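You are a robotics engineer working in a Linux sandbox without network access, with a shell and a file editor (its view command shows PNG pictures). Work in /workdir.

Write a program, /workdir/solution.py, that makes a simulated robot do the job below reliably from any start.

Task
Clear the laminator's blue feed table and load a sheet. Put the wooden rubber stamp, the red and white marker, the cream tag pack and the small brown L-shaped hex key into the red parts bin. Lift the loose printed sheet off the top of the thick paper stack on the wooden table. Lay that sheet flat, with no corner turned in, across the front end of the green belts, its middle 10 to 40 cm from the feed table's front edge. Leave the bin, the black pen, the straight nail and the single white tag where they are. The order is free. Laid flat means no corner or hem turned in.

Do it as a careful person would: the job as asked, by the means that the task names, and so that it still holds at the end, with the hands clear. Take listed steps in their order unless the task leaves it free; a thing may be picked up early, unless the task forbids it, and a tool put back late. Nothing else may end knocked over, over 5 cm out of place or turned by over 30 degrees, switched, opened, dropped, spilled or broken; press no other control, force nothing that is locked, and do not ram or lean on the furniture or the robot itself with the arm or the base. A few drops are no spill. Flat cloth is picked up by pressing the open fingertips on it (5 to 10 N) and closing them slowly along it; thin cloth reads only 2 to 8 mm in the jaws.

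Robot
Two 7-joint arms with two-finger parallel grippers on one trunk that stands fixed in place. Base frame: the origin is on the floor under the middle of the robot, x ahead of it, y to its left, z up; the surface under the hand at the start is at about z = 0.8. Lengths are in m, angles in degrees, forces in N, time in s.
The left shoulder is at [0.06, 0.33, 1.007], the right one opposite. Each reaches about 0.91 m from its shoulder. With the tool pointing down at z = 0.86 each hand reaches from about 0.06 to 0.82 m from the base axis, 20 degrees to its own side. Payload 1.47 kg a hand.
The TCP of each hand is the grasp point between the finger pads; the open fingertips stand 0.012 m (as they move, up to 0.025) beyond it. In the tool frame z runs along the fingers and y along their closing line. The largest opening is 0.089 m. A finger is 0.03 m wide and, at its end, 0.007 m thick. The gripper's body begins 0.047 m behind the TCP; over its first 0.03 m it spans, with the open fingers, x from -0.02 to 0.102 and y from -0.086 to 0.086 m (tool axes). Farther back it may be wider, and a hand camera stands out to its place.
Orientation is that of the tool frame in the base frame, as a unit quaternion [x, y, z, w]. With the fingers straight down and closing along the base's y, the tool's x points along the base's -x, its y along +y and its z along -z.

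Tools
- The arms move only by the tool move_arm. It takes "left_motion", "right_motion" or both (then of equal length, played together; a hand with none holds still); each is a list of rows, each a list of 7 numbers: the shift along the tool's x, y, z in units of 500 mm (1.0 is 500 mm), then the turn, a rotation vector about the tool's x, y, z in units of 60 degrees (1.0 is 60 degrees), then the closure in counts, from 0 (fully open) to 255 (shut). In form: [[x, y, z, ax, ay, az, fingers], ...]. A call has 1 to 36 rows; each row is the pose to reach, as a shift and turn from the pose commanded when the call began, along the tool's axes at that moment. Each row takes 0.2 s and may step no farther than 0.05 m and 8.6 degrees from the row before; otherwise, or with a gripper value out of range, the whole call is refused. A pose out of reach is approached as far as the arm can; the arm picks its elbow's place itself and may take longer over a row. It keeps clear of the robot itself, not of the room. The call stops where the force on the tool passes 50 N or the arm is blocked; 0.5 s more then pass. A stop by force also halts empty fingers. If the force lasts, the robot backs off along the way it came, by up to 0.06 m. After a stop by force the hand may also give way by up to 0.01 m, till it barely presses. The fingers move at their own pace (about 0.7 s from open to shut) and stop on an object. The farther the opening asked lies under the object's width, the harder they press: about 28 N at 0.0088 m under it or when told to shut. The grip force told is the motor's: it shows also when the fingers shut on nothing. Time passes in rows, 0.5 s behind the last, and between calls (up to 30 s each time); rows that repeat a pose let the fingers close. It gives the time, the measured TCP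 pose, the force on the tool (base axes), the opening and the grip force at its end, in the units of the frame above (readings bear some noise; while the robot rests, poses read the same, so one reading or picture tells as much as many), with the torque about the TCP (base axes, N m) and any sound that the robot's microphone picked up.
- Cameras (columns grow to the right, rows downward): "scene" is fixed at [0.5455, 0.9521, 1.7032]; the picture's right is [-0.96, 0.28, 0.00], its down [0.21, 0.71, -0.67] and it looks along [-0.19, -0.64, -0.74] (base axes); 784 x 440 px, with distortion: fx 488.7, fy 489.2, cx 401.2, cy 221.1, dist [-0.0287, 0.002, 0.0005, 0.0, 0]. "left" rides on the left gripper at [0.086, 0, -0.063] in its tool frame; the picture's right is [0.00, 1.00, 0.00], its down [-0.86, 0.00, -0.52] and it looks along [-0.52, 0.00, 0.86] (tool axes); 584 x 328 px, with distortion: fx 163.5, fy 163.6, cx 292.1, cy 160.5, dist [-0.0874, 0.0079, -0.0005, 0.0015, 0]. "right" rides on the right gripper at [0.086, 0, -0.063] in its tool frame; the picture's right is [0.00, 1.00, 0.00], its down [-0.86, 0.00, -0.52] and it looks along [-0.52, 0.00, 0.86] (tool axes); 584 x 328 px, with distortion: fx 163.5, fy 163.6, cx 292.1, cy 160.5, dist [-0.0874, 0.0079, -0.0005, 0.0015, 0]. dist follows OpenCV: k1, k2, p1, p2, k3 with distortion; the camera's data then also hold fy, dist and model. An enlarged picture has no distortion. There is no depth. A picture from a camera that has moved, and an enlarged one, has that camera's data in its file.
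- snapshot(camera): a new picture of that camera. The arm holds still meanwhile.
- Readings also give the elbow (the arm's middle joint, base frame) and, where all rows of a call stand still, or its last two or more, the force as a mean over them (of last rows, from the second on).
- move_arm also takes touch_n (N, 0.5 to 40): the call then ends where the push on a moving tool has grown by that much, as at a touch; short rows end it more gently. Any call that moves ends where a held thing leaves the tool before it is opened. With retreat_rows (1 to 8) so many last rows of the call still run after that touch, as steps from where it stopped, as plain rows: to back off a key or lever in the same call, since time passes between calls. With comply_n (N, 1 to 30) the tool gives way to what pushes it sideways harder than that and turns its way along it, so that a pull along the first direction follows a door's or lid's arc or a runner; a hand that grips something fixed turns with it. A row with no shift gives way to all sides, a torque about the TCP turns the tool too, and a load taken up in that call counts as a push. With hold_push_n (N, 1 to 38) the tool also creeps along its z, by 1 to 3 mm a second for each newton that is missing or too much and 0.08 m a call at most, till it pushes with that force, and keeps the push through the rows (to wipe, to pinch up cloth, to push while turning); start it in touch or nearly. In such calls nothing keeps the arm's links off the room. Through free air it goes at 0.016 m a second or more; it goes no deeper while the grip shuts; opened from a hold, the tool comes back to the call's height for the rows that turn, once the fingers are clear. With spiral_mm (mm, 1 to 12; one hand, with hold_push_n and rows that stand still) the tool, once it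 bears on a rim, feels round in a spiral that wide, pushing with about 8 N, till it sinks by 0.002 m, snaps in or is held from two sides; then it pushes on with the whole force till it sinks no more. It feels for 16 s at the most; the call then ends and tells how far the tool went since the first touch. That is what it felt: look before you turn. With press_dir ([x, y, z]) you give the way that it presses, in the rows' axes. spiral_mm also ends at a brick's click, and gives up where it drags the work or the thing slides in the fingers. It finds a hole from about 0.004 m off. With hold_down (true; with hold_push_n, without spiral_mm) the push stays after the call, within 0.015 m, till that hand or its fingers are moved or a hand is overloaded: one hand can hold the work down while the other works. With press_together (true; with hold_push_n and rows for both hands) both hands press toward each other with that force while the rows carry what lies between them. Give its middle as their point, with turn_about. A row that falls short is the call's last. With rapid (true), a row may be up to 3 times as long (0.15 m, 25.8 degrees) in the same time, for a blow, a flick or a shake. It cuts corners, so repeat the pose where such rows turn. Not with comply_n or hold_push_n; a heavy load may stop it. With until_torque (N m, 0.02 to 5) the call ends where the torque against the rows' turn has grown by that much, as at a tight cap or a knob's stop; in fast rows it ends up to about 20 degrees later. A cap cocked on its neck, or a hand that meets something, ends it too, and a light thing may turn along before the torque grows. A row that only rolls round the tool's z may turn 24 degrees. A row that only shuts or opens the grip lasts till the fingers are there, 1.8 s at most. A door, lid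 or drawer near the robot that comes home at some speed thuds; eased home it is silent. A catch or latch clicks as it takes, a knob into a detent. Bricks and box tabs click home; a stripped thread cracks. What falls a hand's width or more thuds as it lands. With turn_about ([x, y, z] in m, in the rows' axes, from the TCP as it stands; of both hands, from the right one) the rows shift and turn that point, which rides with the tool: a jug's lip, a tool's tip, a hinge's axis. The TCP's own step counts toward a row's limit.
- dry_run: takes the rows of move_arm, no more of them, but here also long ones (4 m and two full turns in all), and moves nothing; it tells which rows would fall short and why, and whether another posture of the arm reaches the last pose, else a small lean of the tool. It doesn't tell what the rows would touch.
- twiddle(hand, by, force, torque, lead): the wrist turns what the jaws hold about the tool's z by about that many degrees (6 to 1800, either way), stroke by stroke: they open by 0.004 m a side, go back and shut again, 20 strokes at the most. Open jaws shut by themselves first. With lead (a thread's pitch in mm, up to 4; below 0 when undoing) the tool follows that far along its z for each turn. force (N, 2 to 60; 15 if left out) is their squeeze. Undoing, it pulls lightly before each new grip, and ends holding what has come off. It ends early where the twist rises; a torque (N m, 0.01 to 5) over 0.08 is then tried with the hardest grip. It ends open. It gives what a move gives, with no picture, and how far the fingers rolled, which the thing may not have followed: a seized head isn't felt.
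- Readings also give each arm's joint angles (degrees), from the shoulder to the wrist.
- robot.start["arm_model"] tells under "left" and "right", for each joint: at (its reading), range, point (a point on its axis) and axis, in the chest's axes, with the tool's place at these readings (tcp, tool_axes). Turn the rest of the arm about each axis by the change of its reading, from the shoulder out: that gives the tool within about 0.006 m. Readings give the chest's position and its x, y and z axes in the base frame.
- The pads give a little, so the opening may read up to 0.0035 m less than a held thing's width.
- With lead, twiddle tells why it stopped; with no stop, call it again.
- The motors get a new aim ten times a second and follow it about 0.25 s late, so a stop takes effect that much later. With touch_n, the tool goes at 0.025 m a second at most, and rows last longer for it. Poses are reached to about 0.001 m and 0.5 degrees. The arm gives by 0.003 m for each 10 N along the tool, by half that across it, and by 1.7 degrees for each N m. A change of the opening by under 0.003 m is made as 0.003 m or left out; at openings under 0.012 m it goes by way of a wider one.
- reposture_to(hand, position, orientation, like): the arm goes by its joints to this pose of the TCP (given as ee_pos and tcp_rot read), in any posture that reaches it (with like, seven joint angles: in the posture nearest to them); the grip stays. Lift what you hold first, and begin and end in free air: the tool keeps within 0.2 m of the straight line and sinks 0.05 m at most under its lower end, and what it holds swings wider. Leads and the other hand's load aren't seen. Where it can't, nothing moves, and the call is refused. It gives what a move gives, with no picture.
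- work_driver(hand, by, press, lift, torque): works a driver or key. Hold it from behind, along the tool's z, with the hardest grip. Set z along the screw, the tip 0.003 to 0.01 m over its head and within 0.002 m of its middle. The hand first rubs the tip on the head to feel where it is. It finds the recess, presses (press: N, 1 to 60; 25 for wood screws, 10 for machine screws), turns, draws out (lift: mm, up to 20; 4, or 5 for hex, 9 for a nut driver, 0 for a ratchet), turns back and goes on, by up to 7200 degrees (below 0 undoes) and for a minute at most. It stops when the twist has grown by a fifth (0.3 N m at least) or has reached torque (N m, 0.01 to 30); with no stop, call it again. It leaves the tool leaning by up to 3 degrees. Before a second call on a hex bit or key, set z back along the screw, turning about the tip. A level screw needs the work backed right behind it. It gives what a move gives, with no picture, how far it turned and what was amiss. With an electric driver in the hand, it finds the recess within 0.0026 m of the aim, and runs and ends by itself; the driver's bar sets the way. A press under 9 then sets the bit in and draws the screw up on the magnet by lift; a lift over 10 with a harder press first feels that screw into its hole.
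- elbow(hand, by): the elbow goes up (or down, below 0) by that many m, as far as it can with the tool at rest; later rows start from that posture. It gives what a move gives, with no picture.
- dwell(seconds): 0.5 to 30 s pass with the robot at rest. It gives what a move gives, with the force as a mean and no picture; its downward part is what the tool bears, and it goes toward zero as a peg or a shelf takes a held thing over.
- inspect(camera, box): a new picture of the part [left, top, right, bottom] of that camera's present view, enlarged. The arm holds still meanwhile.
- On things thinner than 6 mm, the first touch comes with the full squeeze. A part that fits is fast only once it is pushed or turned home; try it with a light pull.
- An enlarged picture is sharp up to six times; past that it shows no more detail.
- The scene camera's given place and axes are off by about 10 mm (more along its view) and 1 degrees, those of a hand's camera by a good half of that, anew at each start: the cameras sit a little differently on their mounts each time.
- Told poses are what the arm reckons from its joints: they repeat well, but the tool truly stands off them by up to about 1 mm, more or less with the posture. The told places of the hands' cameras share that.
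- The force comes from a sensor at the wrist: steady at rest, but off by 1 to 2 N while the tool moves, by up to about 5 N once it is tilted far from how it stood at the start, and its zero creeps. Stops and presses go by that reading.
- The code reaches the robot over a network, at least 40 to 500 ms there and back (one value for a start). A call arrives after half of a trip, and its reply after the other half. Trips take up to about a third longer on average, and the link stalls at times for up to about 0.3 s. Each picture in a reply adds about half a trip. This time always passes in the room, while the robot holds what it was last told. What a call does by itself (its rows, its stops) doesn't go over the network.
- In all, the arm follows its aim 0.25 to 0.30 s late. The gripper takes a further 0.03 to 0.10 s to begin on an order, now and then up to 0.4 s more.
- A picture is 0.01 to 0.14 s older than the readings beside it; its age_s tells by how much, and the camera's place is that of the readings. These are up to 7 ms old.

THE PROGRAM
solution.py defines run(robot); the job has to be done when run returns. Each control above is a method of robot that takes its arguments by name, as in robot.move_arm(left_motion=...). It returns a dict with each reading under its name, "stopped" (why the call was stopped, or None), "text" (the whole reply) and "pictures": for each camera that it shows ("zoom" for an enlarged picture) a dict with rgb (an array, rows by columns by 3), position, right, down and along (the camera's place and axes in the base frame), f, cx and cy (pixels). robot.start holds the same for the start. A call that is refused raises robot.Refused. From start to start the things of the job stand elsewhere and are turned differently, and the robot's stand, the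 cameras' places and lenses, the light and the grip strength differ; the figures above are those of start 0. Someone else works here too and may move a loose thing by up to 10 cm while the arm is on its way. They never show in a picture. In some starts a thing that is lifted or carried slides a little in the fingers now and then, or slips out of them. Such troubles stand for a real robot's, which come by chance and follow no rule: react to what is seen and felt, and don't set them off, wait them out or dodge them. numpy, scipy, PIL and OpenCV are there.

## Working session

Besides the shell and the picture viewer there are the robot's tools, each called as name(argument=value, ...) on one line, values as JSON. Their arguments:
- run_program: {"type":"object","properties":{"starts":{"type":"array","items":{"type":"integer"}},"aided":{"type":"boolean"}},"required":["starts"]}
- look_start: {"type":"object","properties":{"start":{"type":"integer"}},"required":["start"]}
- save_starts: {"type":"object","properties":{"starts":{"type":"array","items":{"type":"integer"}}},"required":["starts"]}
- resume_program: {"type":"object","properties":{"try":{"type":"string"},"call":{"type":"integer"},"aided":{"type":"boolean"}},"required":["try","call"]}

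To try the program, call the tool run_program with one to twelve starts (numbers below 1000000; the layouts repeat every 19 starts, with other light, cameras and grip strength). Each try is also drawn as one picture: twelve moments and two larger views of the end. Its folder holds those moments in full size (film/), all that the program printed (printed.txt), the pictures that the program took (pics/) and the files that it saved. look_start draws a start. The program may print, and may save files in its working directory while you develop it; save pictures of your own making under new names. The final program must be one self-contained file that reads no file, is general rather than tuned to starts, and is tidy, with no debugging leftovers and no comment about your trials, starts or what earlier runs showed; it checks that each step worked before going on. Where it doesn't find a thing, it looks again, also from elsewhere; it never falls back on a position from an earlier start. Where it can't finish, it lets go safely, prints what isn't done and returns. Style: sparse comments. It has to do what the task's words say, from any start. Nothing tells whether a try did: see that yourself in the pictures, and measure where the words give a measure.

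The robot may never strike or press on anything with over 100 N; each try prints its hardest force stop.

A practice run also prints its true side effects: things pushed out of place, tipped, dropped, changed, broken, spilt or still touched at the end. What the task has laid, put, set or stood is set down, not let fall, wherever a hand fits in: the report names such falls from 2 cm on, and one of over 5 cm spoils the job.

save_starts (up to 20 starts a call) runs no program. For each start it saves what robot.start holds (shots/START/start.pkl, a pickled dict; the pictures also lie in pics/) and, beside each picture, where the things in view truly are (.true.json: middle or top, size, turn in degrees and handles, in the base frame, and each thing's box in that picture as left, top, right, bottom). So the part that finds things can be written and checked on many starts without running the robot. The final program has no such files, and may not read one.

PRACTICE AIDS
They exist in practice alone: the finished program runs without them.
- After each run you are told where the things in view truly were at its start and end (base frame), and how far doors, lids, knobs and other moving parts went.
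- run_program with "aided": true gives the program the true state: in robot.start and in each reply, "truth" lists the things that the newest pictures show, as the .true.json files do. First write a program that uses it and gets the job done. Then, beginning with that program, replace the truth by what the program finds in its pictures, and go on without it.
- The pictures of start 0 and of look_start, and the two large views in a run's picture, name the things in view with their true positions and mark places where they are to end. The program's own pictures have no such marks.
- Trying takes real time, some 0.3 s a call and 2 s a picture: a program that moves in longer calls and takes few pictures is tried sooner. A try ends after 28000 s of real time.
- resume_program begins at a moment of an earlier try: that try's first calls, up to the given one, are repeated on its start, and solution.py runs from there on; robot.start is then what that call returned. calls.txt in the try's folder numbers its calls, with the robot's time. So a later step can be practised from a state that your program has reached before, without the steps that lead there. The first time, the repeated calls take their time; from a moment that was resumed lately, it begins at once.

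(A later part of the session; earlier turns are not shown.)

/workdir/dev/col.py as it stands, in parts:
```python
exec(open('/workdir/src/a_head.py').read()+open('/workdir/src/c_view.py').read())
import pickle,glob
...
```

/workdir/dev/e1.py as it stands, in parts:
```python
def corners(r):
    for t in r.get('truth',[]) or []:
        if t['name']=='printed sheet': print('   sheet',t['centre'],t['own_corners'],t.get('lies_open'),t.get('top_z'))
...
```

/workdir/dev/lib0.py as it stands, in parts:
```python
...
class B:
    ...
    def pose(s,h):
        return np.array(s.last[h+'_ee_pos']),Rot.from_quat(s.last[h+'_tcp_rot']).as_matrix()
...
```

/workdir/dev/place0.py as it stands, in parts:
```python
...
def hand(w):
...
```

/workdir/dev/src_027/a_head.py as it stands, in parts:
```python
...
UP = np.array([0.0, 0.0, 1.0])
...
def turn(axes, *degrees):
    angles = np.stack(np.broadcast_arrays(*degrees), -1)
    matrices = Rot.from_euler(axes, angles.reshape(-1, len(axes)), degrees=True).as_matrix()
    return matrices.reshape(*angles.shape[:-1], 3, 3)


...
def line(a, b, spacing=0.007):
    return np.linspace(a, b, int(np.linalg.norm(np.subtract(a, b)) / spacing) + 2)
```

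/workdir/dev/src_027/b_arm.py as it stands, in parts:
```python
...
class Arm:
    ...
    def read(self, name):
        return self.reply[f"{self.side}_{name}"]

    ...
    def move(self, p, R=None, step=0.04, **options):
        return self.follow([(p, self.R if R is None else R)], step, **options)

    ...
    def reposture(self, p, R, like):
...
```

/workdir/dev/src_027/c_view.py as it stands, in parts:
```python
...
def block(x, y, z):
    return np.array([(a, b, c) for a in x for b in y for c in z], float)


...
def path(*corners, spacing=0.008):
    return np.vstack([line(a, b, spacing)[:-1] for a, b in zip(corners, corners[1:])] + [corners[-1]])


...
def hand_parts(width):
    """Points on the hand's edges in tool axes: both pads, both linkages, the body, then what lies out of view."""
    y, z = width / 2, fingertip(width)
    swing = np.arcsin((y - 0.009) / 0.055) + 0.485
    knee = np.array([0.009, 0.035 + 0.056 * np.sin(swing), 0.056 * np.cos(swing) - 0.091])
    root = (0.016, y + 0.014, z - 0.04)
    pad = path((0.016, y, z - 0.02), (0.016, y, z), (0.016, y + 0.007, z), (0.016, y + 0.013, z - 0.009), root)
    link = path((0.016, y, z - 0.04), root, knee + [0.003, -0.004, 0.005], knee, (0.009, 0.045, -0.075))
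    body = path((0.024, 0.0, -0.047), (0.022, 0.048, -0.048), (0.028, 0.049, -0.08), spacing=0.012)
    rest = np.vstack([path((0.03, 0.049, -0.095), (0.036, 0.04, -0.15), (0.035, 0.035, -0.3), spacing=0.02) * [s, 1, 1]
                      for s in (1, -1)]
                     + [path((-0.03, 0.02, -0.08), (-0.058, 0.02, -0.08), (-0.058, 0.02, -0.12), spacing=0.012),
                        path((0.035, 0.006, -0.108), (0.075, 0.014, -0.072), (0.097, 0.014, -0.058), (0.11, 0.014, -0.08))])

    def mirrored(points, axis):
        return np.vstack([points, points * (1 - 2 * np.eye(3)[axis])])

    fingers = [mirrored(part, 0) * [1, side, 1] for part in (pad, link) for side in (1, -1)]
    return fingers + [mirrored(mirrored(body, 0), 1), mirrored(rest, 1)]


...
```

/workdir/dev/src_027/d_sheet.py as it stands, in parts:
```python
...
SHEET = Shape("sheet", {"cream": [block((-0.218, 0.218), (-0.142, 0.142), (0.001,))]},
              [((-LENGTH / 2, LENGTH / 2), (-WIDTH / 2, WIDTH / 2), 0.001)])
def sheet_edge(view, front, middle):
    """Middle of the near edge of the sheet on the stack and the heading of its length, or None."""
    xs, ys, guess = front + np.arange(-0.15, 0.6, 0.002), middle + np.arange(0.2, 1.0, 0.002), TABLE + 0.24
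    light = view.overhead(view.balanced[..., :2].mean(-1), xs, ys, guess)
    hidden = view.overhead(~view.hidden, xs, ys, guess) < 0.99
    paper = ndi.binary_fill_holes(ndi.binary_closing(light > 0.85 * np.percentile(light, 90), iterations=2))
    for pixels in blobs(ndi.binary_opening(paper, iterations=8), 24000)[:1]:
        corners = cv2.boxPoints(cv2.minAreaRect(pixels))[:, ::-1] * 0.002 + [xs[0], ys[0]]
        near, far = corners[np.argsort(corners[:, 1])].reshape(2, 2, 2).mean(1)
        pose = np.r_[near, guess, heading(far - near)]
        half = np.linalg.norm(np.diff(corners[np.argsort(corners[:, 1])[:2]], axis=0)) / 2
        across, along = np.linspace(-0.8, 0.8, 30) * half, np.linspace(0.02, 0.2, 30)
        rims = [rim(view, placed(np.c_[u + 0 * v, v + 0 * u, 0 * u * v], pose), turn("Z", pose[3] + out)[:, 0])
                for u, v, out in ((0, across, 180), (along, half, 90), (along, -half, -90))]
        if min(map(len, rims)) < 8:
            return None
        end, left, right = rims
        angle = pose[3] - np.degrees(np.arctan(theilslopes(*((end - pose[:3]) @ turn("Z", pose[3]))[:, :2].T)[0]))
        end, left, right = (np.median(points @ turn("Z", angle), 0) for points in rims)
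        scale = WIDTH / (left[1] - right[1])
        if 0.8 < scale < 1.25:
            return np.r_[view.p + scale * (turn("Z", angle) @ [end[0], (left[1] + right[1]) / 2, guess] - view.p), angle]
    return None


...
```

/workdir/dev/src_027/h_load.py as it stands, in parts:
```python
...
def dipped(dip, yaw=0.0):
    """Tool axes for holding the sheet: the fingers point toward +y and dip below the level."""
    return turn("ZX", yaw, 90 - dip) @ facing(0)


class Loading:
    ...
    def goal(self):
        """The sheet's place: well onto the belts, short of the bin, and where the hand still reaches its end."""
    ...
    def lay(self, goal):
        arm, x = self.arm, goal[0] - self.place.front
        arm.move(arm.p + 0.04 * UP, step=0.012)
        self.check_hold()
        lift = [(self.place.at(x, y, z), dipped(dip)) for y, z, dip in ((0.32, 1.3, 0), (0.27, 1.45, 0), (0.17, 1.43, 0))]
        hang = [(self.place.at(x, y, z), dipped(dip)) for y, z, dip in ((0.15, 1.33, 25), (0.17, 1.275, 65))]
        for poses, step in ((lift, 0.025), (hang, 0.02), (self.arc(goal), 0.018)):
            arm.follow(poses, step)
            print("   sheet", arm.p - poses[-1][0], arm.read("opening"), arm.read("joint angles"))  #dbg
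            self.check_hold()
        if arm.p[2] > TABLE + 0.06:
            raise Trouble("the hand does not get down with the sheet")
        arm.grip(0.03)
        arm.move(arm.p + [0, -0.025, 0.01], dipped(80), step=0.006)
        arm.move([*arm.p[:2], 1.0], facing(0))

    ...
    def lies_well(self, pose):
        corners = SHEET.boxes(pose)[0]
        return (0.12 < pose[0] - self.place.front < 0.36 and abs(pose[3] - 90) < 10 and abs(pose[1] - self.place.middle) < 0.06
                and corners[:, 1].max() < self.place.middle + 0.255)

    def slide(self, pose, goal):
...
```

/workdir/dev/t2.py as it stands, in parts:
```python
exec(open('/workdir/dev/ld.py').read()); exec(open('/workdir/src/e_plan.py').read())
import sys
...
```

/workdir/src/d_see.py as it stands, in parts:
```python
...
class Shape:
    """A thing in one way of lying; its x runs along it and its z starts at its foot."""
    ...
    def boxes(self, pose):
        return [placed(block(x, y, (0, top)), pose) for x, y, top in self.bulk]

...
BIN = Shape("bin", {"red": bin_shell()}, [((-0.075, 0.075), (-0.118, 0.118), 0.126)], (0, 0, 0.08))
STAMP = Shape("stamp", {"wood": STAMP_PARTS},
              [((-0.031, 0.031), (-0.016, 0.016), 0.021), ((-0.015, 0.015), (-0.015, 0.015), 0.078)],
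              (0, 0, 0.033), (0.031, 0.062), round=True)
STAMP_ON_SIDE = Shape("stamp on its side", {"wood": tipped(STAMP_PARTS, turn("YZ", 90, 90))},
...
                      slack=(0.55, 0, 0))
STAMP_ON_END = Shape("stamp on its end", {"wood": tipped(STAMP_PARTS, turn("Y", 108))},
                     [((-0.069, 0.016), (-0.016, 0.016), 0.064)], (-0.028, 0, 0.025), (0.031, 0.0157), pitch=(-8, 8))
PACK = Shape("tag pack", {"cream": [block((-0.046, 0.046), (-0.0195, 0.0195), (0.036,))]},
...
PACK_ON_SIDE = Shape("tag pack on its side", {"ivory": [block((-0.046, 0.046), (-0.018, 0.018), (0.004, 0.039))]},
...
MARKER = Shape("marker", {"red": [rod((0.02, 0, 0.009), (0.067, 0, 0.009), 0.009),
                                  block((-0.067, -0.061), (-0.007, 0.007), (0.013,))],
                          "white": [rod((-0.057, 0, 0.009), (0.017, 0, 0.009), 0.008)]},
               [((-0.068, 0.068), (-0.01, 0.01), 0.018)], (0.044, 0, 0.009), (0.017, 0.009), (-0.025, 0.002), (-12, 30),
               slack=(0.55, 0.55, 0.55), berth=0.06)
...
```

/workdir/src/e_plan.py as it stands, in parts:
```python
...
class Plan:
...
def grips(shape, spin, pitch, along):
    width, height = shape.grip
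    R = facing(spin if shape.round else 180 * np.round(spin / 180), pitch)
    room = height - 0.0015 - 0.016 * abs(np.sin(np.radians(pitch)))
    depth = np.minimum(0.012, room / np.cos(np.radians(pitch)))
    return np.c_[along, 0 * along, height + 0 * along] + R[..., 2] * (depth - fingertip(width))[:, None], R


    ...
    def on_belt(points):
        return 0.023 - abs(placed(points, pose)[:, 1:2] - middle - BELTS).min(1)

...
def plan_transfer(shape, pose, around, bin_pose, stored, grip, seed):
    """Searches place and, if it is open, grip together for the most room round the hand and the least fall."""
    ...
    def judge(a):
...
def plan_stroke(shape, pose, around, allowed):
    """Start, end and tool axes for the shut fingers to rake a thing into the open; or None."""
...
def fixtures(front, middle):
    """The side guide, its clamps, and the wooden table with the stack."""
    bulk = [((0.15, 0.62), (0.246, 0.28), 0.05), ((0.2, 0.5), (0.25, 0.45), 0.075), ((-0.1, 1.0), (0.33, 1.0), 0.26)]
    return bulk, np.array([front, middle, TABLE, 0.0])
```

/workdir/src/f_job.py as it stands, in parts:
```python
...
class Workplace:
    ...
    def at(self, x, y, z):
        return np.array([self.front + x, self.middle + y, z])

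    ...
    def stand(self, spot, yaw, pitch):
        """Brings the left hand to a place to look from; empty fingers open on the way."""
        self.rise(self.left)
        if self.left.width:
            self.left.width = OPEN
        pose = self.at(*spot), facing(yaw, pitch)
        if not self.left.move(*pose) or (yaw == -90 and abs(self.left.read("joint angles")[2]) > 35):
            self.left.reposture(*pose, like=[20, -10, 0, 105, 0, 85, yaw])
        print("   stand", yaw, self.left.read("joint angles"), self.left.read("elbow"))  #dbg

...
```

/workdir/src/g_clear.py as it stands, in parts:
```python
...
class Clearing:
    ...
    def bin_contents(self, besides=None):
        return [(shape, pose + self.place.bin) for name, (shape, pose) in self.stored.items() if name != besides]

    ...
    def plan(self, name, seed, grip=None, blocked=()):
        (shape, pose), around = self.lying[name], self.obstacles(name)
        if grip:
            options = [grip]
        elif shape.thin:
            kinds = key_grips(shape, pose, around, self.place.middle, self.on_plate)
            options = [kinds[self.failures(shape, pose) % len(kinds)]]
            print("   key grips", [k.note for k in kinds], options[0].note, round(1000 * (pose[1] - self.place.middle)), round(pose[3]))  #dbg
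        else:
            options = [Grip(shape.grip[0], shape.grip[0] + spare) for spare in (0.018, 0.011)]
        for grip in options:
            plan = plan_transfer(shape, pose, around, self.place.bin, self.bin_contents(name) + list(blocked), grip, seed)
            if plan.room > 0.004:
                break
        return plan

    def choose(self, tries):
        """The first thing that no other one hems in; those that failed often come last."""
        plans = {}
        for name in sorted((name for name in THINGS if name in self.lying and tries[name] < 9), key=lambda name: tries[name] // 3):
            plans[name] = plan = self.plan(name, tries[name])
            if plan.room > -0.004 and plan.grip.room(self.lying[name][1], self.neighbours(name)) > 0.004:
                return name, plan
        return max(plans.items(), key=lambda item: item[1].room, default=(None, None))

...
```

```bash
cd /workdir && cat src/d_see.py
```

```text
def labelled(wood, warm):
    """The wood together with the label that it frames."""
    frame = ndi.binary_closing(warm, iterations=2)
    holes, count = ndi.label(ndi.binary_fill_holes(frame) & ~frame)
    grown = ndi.grey_dilation(holes, 9) * (warm | (holes > 0))
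    wooden = np.bincount(grown[wood], minlength=count + 1) > 0.3 * np.bincount(grown[warm], minlength=count + 1)
    return wood | wooden[grown] & (grown > 0)


def colours(view, white):
    """Stores with a view its colour classes, given the colour of the bare table top."""
    rgb = cv2.GaussianBlur(view.rgb.astype(np.float32), (0, 0), 0.8) / white + 2
    R, G, B = np.moveaxis(rgb, -1, 0)
    r, b = R / G, B / G
    level = np.percentile(G, 90)
    red = ((r > 1.6) & (b > 0.7) | (r > 2.4)) & (R > 26)
    view.balanced, view.hidden = rgb, view.cover(view.hand, 0.02)
    view.classes = {
        "red": red,
        "wood": (r > 1.13) & (b < 0.73) & (R > 30) & ~red,
        "cream": (r > 0.95) & (r < 1.17) & (b > 0.7) & (b < 0.925) & (G > 0.5 * level),
        "white": (r > 0.88) & (r < 1.25) & (b > 0.925) & (b < 1.2) & (G > 0.4 * level),
    }
    view.classes["wood"] = labelled(view.classes["wood"], r > 1.13) & ~red
    smooth = cv2.GaussianBlur(b, (0, 0), 1.3)
    bare = np.median(smooth[view.classes["white"]]).clip(0.985, 1.02) if view.classes["white"].any() else 1.0
    view.classes["ivory"] = (view.classes["cream"] | view.classes["white"]) & (smooth < bare - 0.03)
    view.votes = {name: np.where(view.hidden, 0, np.where(shown, 1, -1)).astype(np.int8)
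                  for name, shown in view.classes.items()}
    view.votes["wood"][red] = 0
    return view


def blobs(mask, least):
    """Pixel lists (column, row) of a mask's patches, the largest first."""
    count, labels, stats, _ = cv2.connectedComponentsWithStats(mask.astype(np.uint8), connectivity=4)
    order = [i for i in np.argsort(-stats[:, 4]) if i and stats[i, 4] >= least]
    return [np.argwhere(labels == i)[:, ::-1] for i in order[:6]]


# ---------------------------------------------------------------- feed table and camera mount

BELTS = np.array([-0.222, -0.09, 0.0, 0.1075, 0.209])       # from the middle of the feed table


def blue(top):
    return (top[..., 2] > 1.7 * top[..., 0]) & (top[..., 2] > 1.2 * top[..., 1]) & (top[..., 2] > 40)


def rough_table(view):
    """Front edge (x) and middle (y) of the feed table from the front bar of its blue frame, or None."""
    xs, ys = np.arange(0.0, 0.7, 0.005), np.arange(-0.8, 1.0, 0.005)
    bars = blobs(ndi.binary_opening(blue(view.overhead(view.rgb, xs, ys, TABLE)), np.ones((2, 25))), 250)
    if not bars:
        return None
    y, x = ys[bars[0][:, 0]], xs[bars[0][:, 1]]
    return (np.percentile(x, 10), (y.min() + y.max()) / 2) if 0.7 < np.ptp(y) < 0.9 else None


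def front_edge(views, front, middle):
    xs, ys = front + np.arange(-0.08, 0.08, 0.001), middle + np.arange(-0.15, 0.15, 0.005)
    bars = [blue(view.overhead(view.rgb, xs, ys, TABLE)) for view in views]
    edges = np.concatenate([xs[bar.argmax(0)][bar.sum(0) > 12] for bar in bars])
    return np.median(edges) if len(edges) else front


def table_white(views, front, middle):
    xs, ys = front + np.arange(0.1, 0.45, 0.004), middle + np.arange(-0.3, 0.25, 0.004)
    top = np.concatenate([view.overhead(view.rgb, xs, ys, TABLE).reshape(-1, 3) for view in views])
    top = top[(top.max(1) < 245) & (top.min(1) > 0.7 * top.max(1)) & (top.min(1) > 20)]
    top = top[top[:, 1] > 0.6 * np.percentile(top[:, 1], 80)]
    return np.median(top / top[:, 1:2], 0).astype(np.float32)


def belt_points(view, white, front, middle):
    """Rays (camera axes) to points on the belts' centre lines, and the points' y."""
    xs, ys = front + np.arange(0.12, 0.7, 0.008), middle + np.arange(-0.33, 0.33, 0.001)
    shown = view.rgb / white * ~view.cover(view.hand, 0.06)[..., None]
    top = ndi.gaussian_filter1d(view.overhead(shown, xs, ys, TABLE), 1.2, axis=1)
    belts = (top[..., 0] < 0.96 * top[..., 1]) & (top[..., 0] < 0.6 * ndi.grey_closing(top[..., 0], (1, 65)))
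    points = []
    for x, row, belt in zip(xs, top, belts):
        for span, in ndi.find_objects(ndi.label(belt)[0]):
            if not 36 < span.stop - span.start < 58 or span.start < 16 or span.stop > len(ys) - 17:
                continue
            dark, edges = np.median(row[span, 0]), []
            for end, way in ((span.start, -1), (span.stop - 1, 1)):
                index = end + way * np.arange(-6, 15)
                bare, light = row[index[-4:]].mean(0), row[index, 0]
                half = (bare[0] + dark) / 2
                k = np.argmax(light > half)
                if k and bare.min() > 0.86 * bare.max() and bare[0] > 1.7 * dark:
                    edges.append(index[k - 1] + way * (half - light[k - 1]) / (light[k] - light[k - 1]))
            if len(edges) == 2:
                points.append([x, ys[0] + 0.001 * np.mean(edges), TABLE])
    points = np.reshape(points, (-1, 3))
    return (points - view.p) @ view.R, points[:, 1]


def calibrate(views, white, front, middle):
    """The camera mount that makes the belts straight and the same in all views, and the belts' middle."""
    rays, ys = zip(*[belt_points(view, white, front, middle) for view in views])
    order = np.sort(np.concatenate(ys))
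    counts = np.searchsorted(order, order + 0.012) - np.searchsorted(order, order - 0.012)
    lines = []
    for y in order[np.argsort(-counts)][:np.count_nonzero(counts > 20)]:
        if all(abs(y - other) > 0.06 for other in lines):
            lines.append(y)
    if len(lines) < 3:
        raise Trouble("the belts are not clear enough to check the camera against")
    nearest = [np.abs(y[:, None] - lines).argmin(1) for y in ys]

    def misfit(a):
        errors = [a[:3] / 0.006, a[3:6] / 0.01, a[6:7] / 0.05]
        for view, d, k in zip(views, rays, nearest):
            view.correct(a[:6])
            d = d @ view.R.T
            points = view.p + d * (TABLE - view.p[2]) / d[:, 2:]
            noise = 0.0005 + 0.5 * np.linalg.norm(points - view.p, axis=1) / view.focal[0]
            errors.append((points[:, 1] - a[7:][k] - a[6] * (points[:, 0] - front - 0.3)) / noise)
        return np.concatenate(errors)

    a = least_squares(misfit, np.r_[np.zeros(7), lines], loss="soft_l1", f_scale=0.5, x_scale=0.001).x
    misfit(a)
    middles = a[7:, None] - BELTS
    return a[:6], np.median(middles[np.arange(len(lines)), abs(middles - middle).argmin(1)])


# ---------------------------------------------------------------- things

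@dataclass(eq=False)
class Shape:
    """A thing in one way of lying; its x runs along it and its z starts at its foot."""
    name: str
    parts: dict                     # convex pieces by colour
    bulk: list                      # boxes that hold it, as (x range, y range, top)
    anchor: tuple = (0, 0, 0)       # middle of the main patch of its first colour
    grip: tuple = (0, 0)            # width between the jaws, and height of the gripped place
    along: tuple = (0, 0)           # stretch of its x where it may be gripped
    pitch: tuple = (-12, 35)
    round: bool = False
    slack: tuple = (0, 0, 0, 0, 0, 0)   # by piece: allowance for print and glare that hide its colour
    berth: float = -0.07            # place along the bin that is kept for it

    @property
    def thin(self):
        return self.bulk[0][2] < 0.005

    def pieces(self, pose):
        return [(colour, placed(piece, pose)) for colour, group in self.parts.items() for piece in group]

    def boxes(self, pose):
        return [placed(block(x, y, (0, top)), pose) for x, y, top in self.bulk]

    def foot(self, spacing=0.012):
        (x0, x1), (y0, y1), _ = self.bulk[0]
        edge = path(*[(x, y, 0) for x, y in ((x0, y0), (x1, y0), (x1, y1), (x0, y1), (x0, y0))], spacing=spacing)
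        return np.vstack([edge, line((x0, 0, 0), (x1, 0, 0), spacing)])


def bin_shell():
    def slab(x, y, top):
        points = block(x, y, (0.0, top))
        points[:, :2] *= np.where(points[:, 2:] > 0, [0.94 + 0.06 * top / 0.126, 1], [0.94, 0.96])
        return points
    w, front, back = 0.075, -0.118, 0.115
    sides = [slab((s * w, s * (w - thick)), (front, end), 0.125)
             for s in (-1, 1) for thick, end in ((0.003, back), (0.011, front + 0.003))]
    return sides + [slab((-w, w), (back - 0.003, back), 0.125), slab((-w, w), (front, back - 0.003), 0.065)]


def tipped(pieces, R):
    """The stamp's pieces when it is turned about its knob and the knob lies on the table."""
    return [(piece - [0, 0, 0.062]) @ R.T + [0, 0, 0.0157] for piece in pieces]


STAMP_PARTS = [block((-0.031, 0.031), (-0.0155, 0.0155), (0.002, 0.02)), rod((0, 0, 0.02), (0, 0, 0.05), 0.007),
               ball(np.array([0, 0, 0.062]), 0.0157)]
BIN = Shape("bin", {"red": bin_shell()}, [((-0.075, 0.075), (-0.118, 0.118), 0.126)], (0, 0, 0.08))
STAMP = Shape("stamp", {"wood": STAMP_PARTS},
              [((-0.031, 0.031), (-0.016, 0.016), 0.021), ((-0.015, 0.015), (-0.015, 0.015), 0.078)],
              (0, 0, 0.033), (0.031, 0.062), round=True)
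STAMP_ON_SIDE = Shape("stamp on its side", {"wood": tipped(STAMP_PARTS, turn("YZ", 90, 90))},
                      [((-0.062, 0.016), (-0.031, 0.031), 0.032)], (-0.035, 0, 0.016), (0.031, 0.0157), pitch=(-10, 10),
                      slack=(0.55, 0, 0))
STAMP_ON_END = Shape("stamp on its end", {"wood": tipped(STAMP_PARTS, turn("Y", 108))},
                     [((-0.069, 0.016), (-0.016, 0.016), 0.064)], (-0.028, 0, 0.025), (0.031, 0.0157), pitch=(-8, 8))
PACK = Shape("tag pack", {"cream": [block((-0.046, 0.046), (-0.0195, 0.0195), (0.036,))]},
             [((-0.046, 0.046), (-0.02, 0.02), 0.036)], (0, 0, 0.036), (0.039, 0.025), (-0.028, 0.028), berth=-0.01)
PACK_ON_SIDE = Shape("tag pack on its side", {"ivory": [block((-0.046, 0.046), (-0.018, 0.018), (0.004, 0.039))]},
                     [((-0.046, 0.046), (-0.019, 0.019), 0.039)], (0, 0, 0.025), (0.036, 0.027), (-0.025, 0.025), berth=-0.01)
PACK_ON_END = Shape("tag pack on its end", {"ivory": [block((-0.018, 0.018), (-0.0195, 0.0195), (0.092,))]},
                    [((-0.019, 0.019), (-0.02, 0.02), 0.092)], (0, 0, 0.092), (0.038, 0.078), pitch=(-12, 25))
MARKER = Shape("marker", {"red": [rod((0.02, 0, 0.009), (0.067, 0, 0.009), 0.009),
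                                  block((-0.067, -0.061), (-0.007, 0.007), (0.013,))],
                          "white": [rod((-0.057, 0, 0.009), (0.017, 0, 0.009), 0.008)]},
               [((-0.068, 0.068), (-0.01, 0.01), 0.018)], (0.044, 0, 0.009), (0.017, 0.009), (-0.025, 0.002), (-12, 30),
               slack=(0.55, 0.55, 0.55), berth=0.06)
# The hex key's short leg points to the left (1), to the right (-1) or up (0).
KEYS = {side: Shape("hex key", {"brown": [line((-0.027, 0, 0), end, 0.002) for end in ((0.027, 0, 0), (-0.027, 0.019 * side, 0))]},
                    [((-0.03, 0.029), (min(0.021 * side, -0.003), max(0.021 * side, 0.003)), 0.003)], pitch=(0, 0), berth=0.06)
        for side in (1, -1, 0)}


def agreement(views, shape, pose):
    """Weighted sum of the votes under a shape's outline."""
    pieces, total = shape.pieces(pose), 0.0
    for view in views:
        for colour in shape.parts:
            window, mask = view.outline([piece for own, piece in pieces if own == colour])
            total += int(view.votes[colour][window][mask].sum()) * {"white": 0.2, "ivory": 0.4}.get(colour, 1.0)
    return total


def likeness(views, shape, pose):
    """Mean vote under the worst-fitting piece of a shape; -1 if most of it is out of view."""
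    means, seen = [], []
    for (colour, piece), slack in zip(shape.pieces(pose), shape.slack):
        parts = [view.outline([piece]) for view in views]
        votes = np.concatenate([view.votes[colour][window][mask] for view, (window, mask) in zip(views, parts)])
        seen.append(np.count_nonzero(votes) > 25)
        means += [votes.sum() / np.count_nonzero(votes) + slack] if seen[-1] else []
    return min(means) if np.mean(seen) > 0.6 else -1.0


def refine(views, shape, pose, reach=0.008):
    """Climbs to the pose of best agreement."""
    pose = np.array(pose, float)
    spin = np.degrees(1 / max(np.abs(np.vstack(pieces)[:, :2]).max() for pieces in shape.parts.values()))
    best = agreement(views, shape, pose)
    while reach > 0.0003:
        along, across = turn("Z", pose[3])[:, :2].T
        moves = [(*along, 0), (*across, 0), (0, 0, 0, spin), (*across * 0.6, spin), (*across * 0.6, -spin)]
        before = best
        for move in np.array(moves) * reach:
            for trial in (pose + move, pose - move):
                score = agreement(views, shape, trial)
                if score > best:
                    best, pose = score, trial
                    break
        if best == before:
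            reach /= 2
    return pose, best


def find_shape(views, shape, allowed):
    """Best pose of a shape whose middle passes the test `allowed`, and its agreement; or None."""
    spots, found = [], []
    for view in views:
        for pixels in blobs(ndi.binary_closing(view.votes[next(iter(shape.parts))] > 0, iterations=2), 80):
            spot = view.on_plane(pixels[::1 + len(pixels) // 300], TABLE + shape.anchor[2]).mean(0)
            poses = [np.r_[spot - turn("Z", a) @ shape.anchor, a] for a in np.arange(-180.0, 180, 12)]
            poses = [pose for pose in poses if allowed(pose)]
            if not poses or any(np.linalg.norm(spot - other) < 0.008 for other in spots):
                continue
            spots.append(spot)
            scores = np.array([agreement(views, shape, pose) for pose in poses])
            peaks = np.flatnonzero((scores >= np.roll(scores, 1)) & (scores >= np.roll(scores, -1)) & (scores > 0))
            found += [refine(views, shape, poses[k]) for k in peaks[np.argsort(-scores[peaks])][:3]]
    good = [(pose, score) for pose, score in found if allowed(pose) and likeness(views, shape, pose) > 0.15]
    return max(good, key=lambda item: item[1], default=None)


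def patch_pose(view, mask, shape, floor):
    """Middle and long direction of a mask's largest patch if it is broad enough for the thing; else None."""
    for pixels in blobs(ndi.binary_opening(ndi.binary_closing(mask, iterations=4)), 60)[:1]:
        points = view.on_plane(pixels, floor + shape.anchor[2])[:, :2]
        spread, axes = np.linalg.eigh(np.cov(points.T))
        if spread[0] > (0.16 * shape.grip[0]) ** 2 and spread[1] > 0.008 ** 2:
            return np.r_[points.mean(0), floor, heading(axes[:, 1])]
    return None


def key_trace(view, xs, ys, height, others):
    """Overhead map (0 to 1) of thin lines that are browner or darker than both their sides."""
    top = np.log(view.overhead(view.balanced, xs, ys, height + 0.002) + 4)
    disc = cv2.getStructuringElement(cv2.MORPH_ELLIPSE, (9, 9))
    tint = cv2.GaussianBlur(top[..., 0] - top[..., 1], (0, 0), 0.7)
    brown = cv2.morphologyEx(tint, cv2.MORPH_TOPHAT, disc) / 0.35
    dark = cv2.morphologyEx(top[..., 0], cv2.MORPH_BLACKHAT, disc) / 0.4 * (tint > -0.05)
    free = view.overhead(~view.cover(others, 0.002) & ~view.hidden, xs, ys, height + 0.002) > 0.99
    return ((np.maximum(brown, dark) - 0.15) / 0.85).clip(0, 1) * ndi.binary_erosion(free, iterations=2)


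def find_key(views, area, others, allowed, height=TABLE, least=0.3):
    """Shape and pose of the hex key, or None."""
    xs, ys = np.arange(area[0], area[2], 0.001), np.arange(area[1], area[3], 0.001)
    grid = np.stack(np.meshgrid(xs, ys, indexing="ij"), -1)
    trace = np.max([key_trace(view, xs, ys, height, others) for view in views], 0) * allowed(grid)
    spots, padded, smooth = np.argwhere(trace > 0.3), np.pad(trace, 45), cv2.GaussianBlur(trace, (0, 0), 1.0)
    long = np.c_[np.linspace(-22, 24, 13), np.zeros(13)]
    short = np.c_[np.full(4, -27.0), np.linspace(6, 17, 4)]
    beside = np.vstack([long[2::2] + [0, 6], long[::2] - [0, 6], short[1:] + [6, 0], short - [6, 0],
                        [[35, 0], [40, 0], [-35, 0], [-27, -8], [-27, 27]]])
    pattern = np.vstack([long, short, beside])

    def score(values, side):
        first, second = values[..., :13].mean(-1), values[..., 13:17].mean(-1)
        if side == 0:
            return 0.6 * np.percentile(values[..., :13], 20, axis=-1) - 2 * values[..., 17:].mean(-1)
        return 0.5 * np.minimum(first, second) + 0.35 * first + 0.15 * second - values[..., 17:].mean(-1)

    def offsets(angle, side):
        return (pattern * [1, side or 1]) @ turn("Z", angle)[:2, :2].T

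    if not len(spots):
        return None
    best = []
    for side in KEYS:
        for angle in np.arange(-180.0, 180, 4):
            index = spots[:, None] + np.round(offsets(angle, side)).astype(int) + 45
            scores = score(padded[index[..., 0], index[..., 1]], side)
            best.append((scores.max(), *spots[scores.argmax()], angle, side))
    quality, *start, side = max(best)
    print("   key quality", round(quality, 2), side)  #dbg
    if quality < least:
        return None
    a = minimize(lambda a: -score(ndi.map_coordinates(smooth, (offsets(a[2], side) + a[:2]).T, order=1), side), start,
                 method="Nelder-Mead", options={"initial_simplex": start + np.vstack([np.zeros(3), 2 * np.eye(3)])}).x
    return KEYS[side], np.array([xs[0] + 0.001 * a[0], ys[0] + 0.001 * a[1], height, a[2]])
```

```bash
cd /workdir && cp -r src dev/src_032 && python3 - <<'EOF'
import re
p='src/f_job.py'; s=open(p).read()
old='''        if not self.left.move(*pose) or (yaw == -90 and abs(self.left.read("joint angles")[2]) > 35):
            self.left.reposture(*pose, like=[20, -10, 0, 105, 0, 85, yaw])
'''
new='''        # The elbow creeps outward from move to move, and has to stay clear of the stack.
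        if not self.left.move(*pose) or (abs(yaw) == 90 and abs(self.left.read("joint angles")[2] + 28) > 12):
            self.left.reposture(*pose, like=[52, 5, -28, 90, 0, 85, yaw])
'''
assert old in s; open(p,'w').write(s.replace(old,new))
EOF
cat src/[a-z]_*.py | grep -v '#dbg$' | awk '{ if (length($0) > 120) print length($0)": "$0 }'
```

```text
124:                         path((0.035, 0.006, -0.108), (0.075, 0.014, -0.072), (0.097, 0.014, -0.058), (0.11, 0.014, -0.08))])
121:         low, high = np.floor(every.min(0)).clip(0, size).astype(int), np.ceil(every.max(0)).clip(0, size).astype(int) + 1
126:                      [((-0.046, 0.046), (-0.019, 0.019), 0.039)], (0, 0, 0.025), (0.036, 0.027), (-0.025, 0.025), berth=-0.01)
131: KEYS = {side: Shape("hex key", {"brown": [line((-0.027, 0, 0), end, 0.002) for end in ((0.027, 0, 0), (-0.027, 0.019 * side, 0))]},
127:                     [((-0.03, 0.029), (min(0.021 * side, -0.003), max(0.021 * side, 0.003)), 0.003)], pitch=(0, 0), berth=0.06)
121:             return np.r_[view.p + scale * (turn("Z", angle) @ [end[0], (left[1] + right[1]) / 2, guess] - view.p), angle]
122: BIN_WALLS = [((s * inner, s * 0.4), (-0.118, 0.4), top) for s in (-1, 1) for inner, top in ((0.068, 0.04), (0.07, 0.126))]
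129:             catch = max(-on_belt(tips).max(), min(on_belt(legs[side]).max() for side in touched), on_belt(legs.mean(0)[None])[0])
123:         q, S = grips(shape, *a[:3]) if grip.point is None else (np.tile(grip.point, (n, 1)), np.tile(grip.axes, (n, 1, 1)))
128:     bounds = [(-269, 269), shape.pitch, shape.along, (-0.05, 0.05), (-0.09, 0.08), (-200, 200), (-35, 35), (-14, 14), (0, 0.04)]
121:     best = min((differential_evolution(lambda a: judge(a)[0], bounds, strategy="randtobest1bin", popsize=22, maxiter=100,
131:         start = middle - back[:, None] * ahead + (aside - (left + right) / 2)[:, None] * across + (gap - hand[..., 2:].min(1)) * UP
145: THINGS = {"hex key": [KEYS[1]], "marker": [MARKER], "tag pack": [PACK, PACK_ON_SIDE, PACK_ON_END], "stamp": [STAMP, STAMP_ON_SIDE, STAMP_ON_END]}
122:             plan = plan_transfer(shape, pose, around, self.place.bin, self.bin_contents(name) + list(blocked), grip, seed)
131:         for name in sorted((name for name in THINGS if name in self.lying and tries[name] < 9), key=lambda name: tries[name] // 3):
132:             if found[0] is shape and np.linalg.norm(found[1][:2] - pose[:2]) < (0.003 if shape.thin else 0.012) and abs(twist) < 12:
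122:                     self.stored[name] = shape, plan.rest + [0, 0, max(arm.p[2] - p[2] + plan.drop, 0), 0] - self.place.bin
125:         """Poses that tip the hanging sheet over its far edge till it lies; it stays nearly taut, so it cannot curl under."""
122:         lift = [(self.place.at(x, y, z), dipped(dip)) for y, z, dip in ((0.32, 1.3, 0), (0.27, 1.45, 0), (0.17, 1.43, 0))]
127:         return (0.12 < pose[0] - self.place.front < 0.36 and abs(pose[3] - 90) < 10 and abs(pose[1] - self.place.middle) < 0.06
```

```bash
cd /workdir && python3 - <<'EOF'
def sub(p, pairs):
    s=open(p).read()
    for old,new in pairs:
        assert s.count(old)==1, (p, old, s.count(old))
        s=s.replace(old,new)
    open(p,'w').write(s)

sub('src/c_view.py', [
('''    rest = np.vstack([path((0.03, 0.049, -0.095), (0.036, 0.04, -0.15), (0.035, 0.035, -0.3), spacing=0.02) * [s, 1, 1]
                      for s in (1, -1)]
                     + [path((-0.03, 0.02, -0.08), (-0.058, 0.02, -0.08), (-0.058, 0.02, -0.12), spacing=0.012),
                        path((0.035, 0.006, -0.108), (0.075, 0.014, -0.072), (0.097, 0.014, -0.058), (0.11, 0.014, -0.08))])
''','''    wrist = path((0.03, 0.049, -0.095), (0.036, 0.04, -0.15), (0.035, 0.035, -0.3), spacing=0.02)
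    back = path((-0.03, 0.02, -0.08), (-0.058, 0.02, -0.08), (-0.058, 0.02, -0.12), spacing=0.012)
    camera = path((0.035, 0.006, -0.108), (0.075, 0.014, -0.072), (0.097, 0.014, -0.058), (0.11, 0.014, -0.08))
'''),
('''    return fingers + [mirrored(mirrored(body, 0), 1), mirrored(rest, 1)]
''','''    return fingers + [mirrored(part, 1) for part in (mirrored(body, 0), np.vstack([mirrored(wrist, 0), back, camera]))]
'''),
('''        low, high = np.floor(every.min(0)).clip(0, size).astype(int), np.ceil(every.max(0)).clip(0, size).astype(int) + 1
''','''        low = np.floor(every.min(0)).clip(0, size).astype(int)
        high = np.ceil(every.max(0)).clip(0, size).astype(int) + 1
'''),
])
sub('src/d_see.py', [
('''                     [((-0.046, 0.046), (-0.019, 0.019), 0.039)], (0, 0, 0.025), (0.036, 0.027), (-0.025, 0.025), berth=-0.01)
''','''                     [((-0.046, 0.046), (-0.019, 0.019), 0.039)], (0, 0, 0.025), (0.036, 0.027), (-0.025, 0.025),
                     berth=-0.01)
'''),
('''# The hex key's short leg points to the left (1), to the right (-1) or up (0).
KEYS = {side: Shape("hex key", {"brown": [line((-0.027, 0, 0), end, 0.002) for end in ((0.027, 0, 0), (-0.027, 0.019 * side, 0))]},
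                    [((-0.03, 0.029), (min(0.021 * side, -0.003), max(0.021 * side, 0.003)), 0.003)], pitch=(0, 0), berth=0.06)
        for side in (1, -1, 0)}
''','''KEYS = {side: hex_key(side) for side in (1, -1, 0)}
'''),
('''STAMP_PARTS = [block(''','''def hex_key(side):
    """The key with its short leg to the left (1), to the right (-1) or up (0)."""
    legs = [line((-0.027, 0, 0), end, 0.002) for end in ((0.027, 0, 0), (-0.027, 0.019 * side, 0))]
    across = min(0.021 * side, -0.003), max(0.021 * side, 0.003)
    return Shape("hex key", {"brown": legs}, [((-0.03, 0.029), across, 0.003)], pitch=(0, 0), berth=0.06)


STAMP_PARTS = [block('''),
])
sub('src/d_sheet.py', [
('''        if 0.8 < scale < 1.25:
            return np.r_[view.p + scale * (turn("Z", angle) @ [end[0], (left[1] + right[1]) / 2, guess] - view.p), angle]
''','''        if 0.8 < scale < 1.25:
            seeming = turn("Z", angle) @ [end[0], (left[1] + right[1]) / 2, guess]
            return np.r_[view.p + scale * (seeming - view.p), angle]
'''),
])
sub('src/e_plan.py', [
('''BIN_WALLS = [((s * inner, s * 0.4), (-0.118, 0.4), top) for s in (-1, 1) for inner, top in ((0.068, 0.04), (0.07, 0.126))]
''','''BIN_WALLS = [((s * x, s * 0.4), (-0.118, 0.4), top) for s in (-1, 1) for x, top in ((0.068, 0.04), (0.07, 0.126))]
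'''),
('''            catch = max(-on_belt(tips).max(), min(on_belt(legs[side]).max() for side in touched), on_belt(legs.mean(0)[None])[0])
''','''            catch = max(-on_belt(tips).max(), min(on_belt(legs[side]).max() for side in touched),
                        on_belt(legs.mean(0)[None])[0])
'''),
('''        q, S = grips(shape, *a[:3]) if grip.point is None else (np.tile(grip.point, (n, 1)), np.tile(grip.axes, (n, 1, 1)))
''','''        if grip.point is None:
            q, S = grips(shape, *a[:3])
        else:
            q, S = np.tile(grip.point, (n, 1)), np.tile(grip.axes, (n, 1, 1))
'''),
('''    bounds = [(-269, 269), shape.pitch, shape.along, (-0.05, 0.05), (-0.09, 0.08), (-200, 200), (-35, 35), (-14, 14), (0, 0.04)]
    best = min((differential_evolution(lambda a: judge(a)[0], bounds, strategy="randtobest1bin", popsize=22, maxiter=100,
                                       tol=0.005, seed=3 * seed + k, polish=False, vectorized=True, updating="deferred")
                for k in range(3)), key=lambda found: found.fun).x
''','''    bounds = [(-269, 269), shape.pitch, shape.along,
              (-0.05, 0.05), (-0.09, 0.08), (-200, 200), (-35, 35), (-14, 14), (0, 0.04)]
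    searches = [differential_evolution(lambda a: judge(a)[0], bounds, strategy="randtobest1bin", popsize=22,
                                       maxiter=100, tol=0.005, seed=3 * seed + k, polish=False, vectorized=True,
                                       updating="deferred") for k in range(3)]
    best = min(searches, key=lambda search: search.fun).x
'''),
('''        start = middle - back[:, None] * ahead + (aside - (left + right) / 2)[:, None] * across + (gap - hand[..., 2:].min(1)) * UP
''','''        start = middle + np.c_[-back, aside - (left + right) / 2, gap - hand[..., 2].min(1)] @ [ahead, across, UP]
'''),
])
sub('src/f_job.py', [
('''THINGS = {"hex key": [KEYS[1]], "marker": [MARKER], "tag pack": [PACK, PACK_ON_SIDE, PACK_ON_END], "stamp": [STAMP, STAMP_ON_SIDE, STAMP_ON_END]}
''','''THINGS = {"hex key": [KEYS[1]], "marker": [MARKER], "tag pack": [PACK, PACK_ON_SIDE, PACK_ON_END],
          "stamp": [STAMP, STAMP_ON_SIDE, STAMP_ON_END]}
'''),
])
sub('src/g_clear.py', [
('''        for grip in options:
            plan = plan_transfer(shape, pose, around, self.place.bin, self.bin_contents(name) + list(blocked), grip, seed)
''','''        stored = self.bin_contents(name) + list(blocked)
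        for grip in options:
            plan = plan_transfer(shape, pose, around, self.place.bin, stored, grip, seed)
'''),
('''        plans = {}
        for name in sorted((name for name in THINGS if name in self.lying and tries[name] < 9), key=lambda name: tries[name] // 3):
''','''        names, plans = [name for name in THINGS if name in self.lying and tries[name] < 9], {}
        for name in sorted(names, key=lambda name: tries[name] // 3):
'''),
('''            if found[0] is shape and np.linalg.norm(found[1][:2] - pose[:2]) < (0.003 if shape.thin else 0.012) and abs(twist) < 12:
''','''            offset = np.linalg.norm(found[1][:2] - pose[:2])
            if found[0] is shape and offset < (0.003 if shape.thin else 0.012) and abs(twist) < 12:
'''),
('''                    self.stored[name] = shape, plan.rest + [0, 0, max(arm.p[2] - p[2] + plan.drop, 0), 0] - self.place.bin
''','''                    raised = max(arm.p[2] - p[2] + plan.drop, 0)
                    self.stored[name] = shape, plan.rest + [0, 0, raised, 0] - self.place.bin
'''),
])
sub('src/h_load.py', [
('''        """Poses that tip the hanging sheet over its far edge till it lies; it stays nearly taut, so it cannot curl under."""
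''','''        """Poses that tip the hanging sheet over its far edge, nearly taut so that it cannot curl under."""
'''),
('''        arm, x = self.arm, goal[0] - self.place.front
''','''        arm, at, x = self.arm, self.place.at, goal[0] - self.place.front
'''),
('''        lift = [(self.place.at(x, y, z), dipped(dip)) for y, z, dip in ((0.32, 1.3, 0), (0.27, 1.45, 0), (0.17, 1.43, 0))]
        hang = [(self.place.at(x, y, z), dipped(dip)) for y, z, dip in ((0.15, 1.33, 25), (0.17, 1.275, 65))]
''','''        lift = [(at(x, y, z), dipped(0)) for y, z in ((0.32, 1.3), (0.27, 1.45), (0.17, 1.43))]
        hang = [(at(x, y, z), dipped(dip)) for y, z, dip in ((0.15, 1.33, 25), (0.17, 1.275, 65))]
'''),
('''        corners = SHEET.boxes(pose)[0]
        return (0.12 < pose[0] - self.place.front < 0.36 and abs(pose[3] - 90) < 10 and abs(pose[1] - self.place.middle) < 0.06
                and corners[:, 1].max() < self.place.middle + 0.255)
''','''        pose = pose - [self.place.front, self.place.middle, 0, 0]
        clear_of_guide = SHEET.boxes(pose)[0][:, 1].max() < 0.255
        return 0.12 < pose[0] < 0.36 and abs(pose[1]) < 0.06 and abs(pose[3] - 90) < 10 and clear_of_guide
'''),
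])
EOF
cat src/[a-z]_*.py | grep -v '#dbg$' | awk '{ if (length($0) > 120) print length($0)": "$0 }'; ./build.sh
cat dev/src_032/[a-z]_*.py > /tmp/old.py; python3 - <<'EOF'
import sys; sys.path[:0]=['/tmp','/workdir']
import numpy as np, old, solution as new
for w in (0,0.03,0.089):
    for a,b in zip(old.hand_parts(w), new.hand_parts(w)): assert np.allclose(a,b)
for s in old.KEYS:
    assert old.KEYS[s].bulk==new.KEYS[s].bulk
    for a,b in zip(old.KEYS[s].parts['brown'],new.KEYS[s].parts['brown']): assert np.allclose(a,b)
binp=np.array([0.75,0.1,0.801,0.]); pose=np.array([0.655,0.1,0.801,90.])
al=lambda p:(p[...,0]>0.29)&(abs(p[...,1]-0.1)<0.24)
for m in (old,new): print(m.plan_stroke(m.MARKER,pose,[(m.BIN.bulk,binp),m.fixtures(0.19,0.11)],al))
EOF
```

```text
None
None
```

```bash
cd /workdir && python3 - <<'EOF'
import sys; sys.path[:0]=['/tmp','/workdir']
import numpy as np, old, solution as new
binp=np.array([0.75,0.1,0.801,0.])
al=lambda p:(p[...,0]>0.29)&(abs(p[...,1]-0.1)<0.24)
for shape,pose in (('MARKER',[0.64,0.1,0.801,90.]),('MARKER',[0.63,0.05,0.801,60.]),('PACK',[0.64,0.1,0.801,90.]),('MARKER',[0.655,0.0,0.801,90.]),('MARKER',[0.655,0.1,0.801,90.])):
    r=[m.plan_stroke(getattr(m,shape),np.array(pose),[(m.BIN.bulk,binp),m.fixtures(0.19,0.11)],al) for m in (old,new)]
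    print(shape,pose,[x is None for x in r], r[0] is not None and all(np.allclose(a,b) for a,b in zip(*r)))
EOF
```

```text
MARKER [0.64, 0.1, 0.801, 90.0] [False, False] True
MARKER [0.63, 0.05, 0.801, 60.0] [False, False] True
PACK [0.64, 0.1, 0.801, 90.0] [False, False] True
MARKER [0.655, 0.0, 0.801, 90.0] [False, False] True
MARKER [0.655, 0.1, 0.801, 90.0] [True, True] False
```

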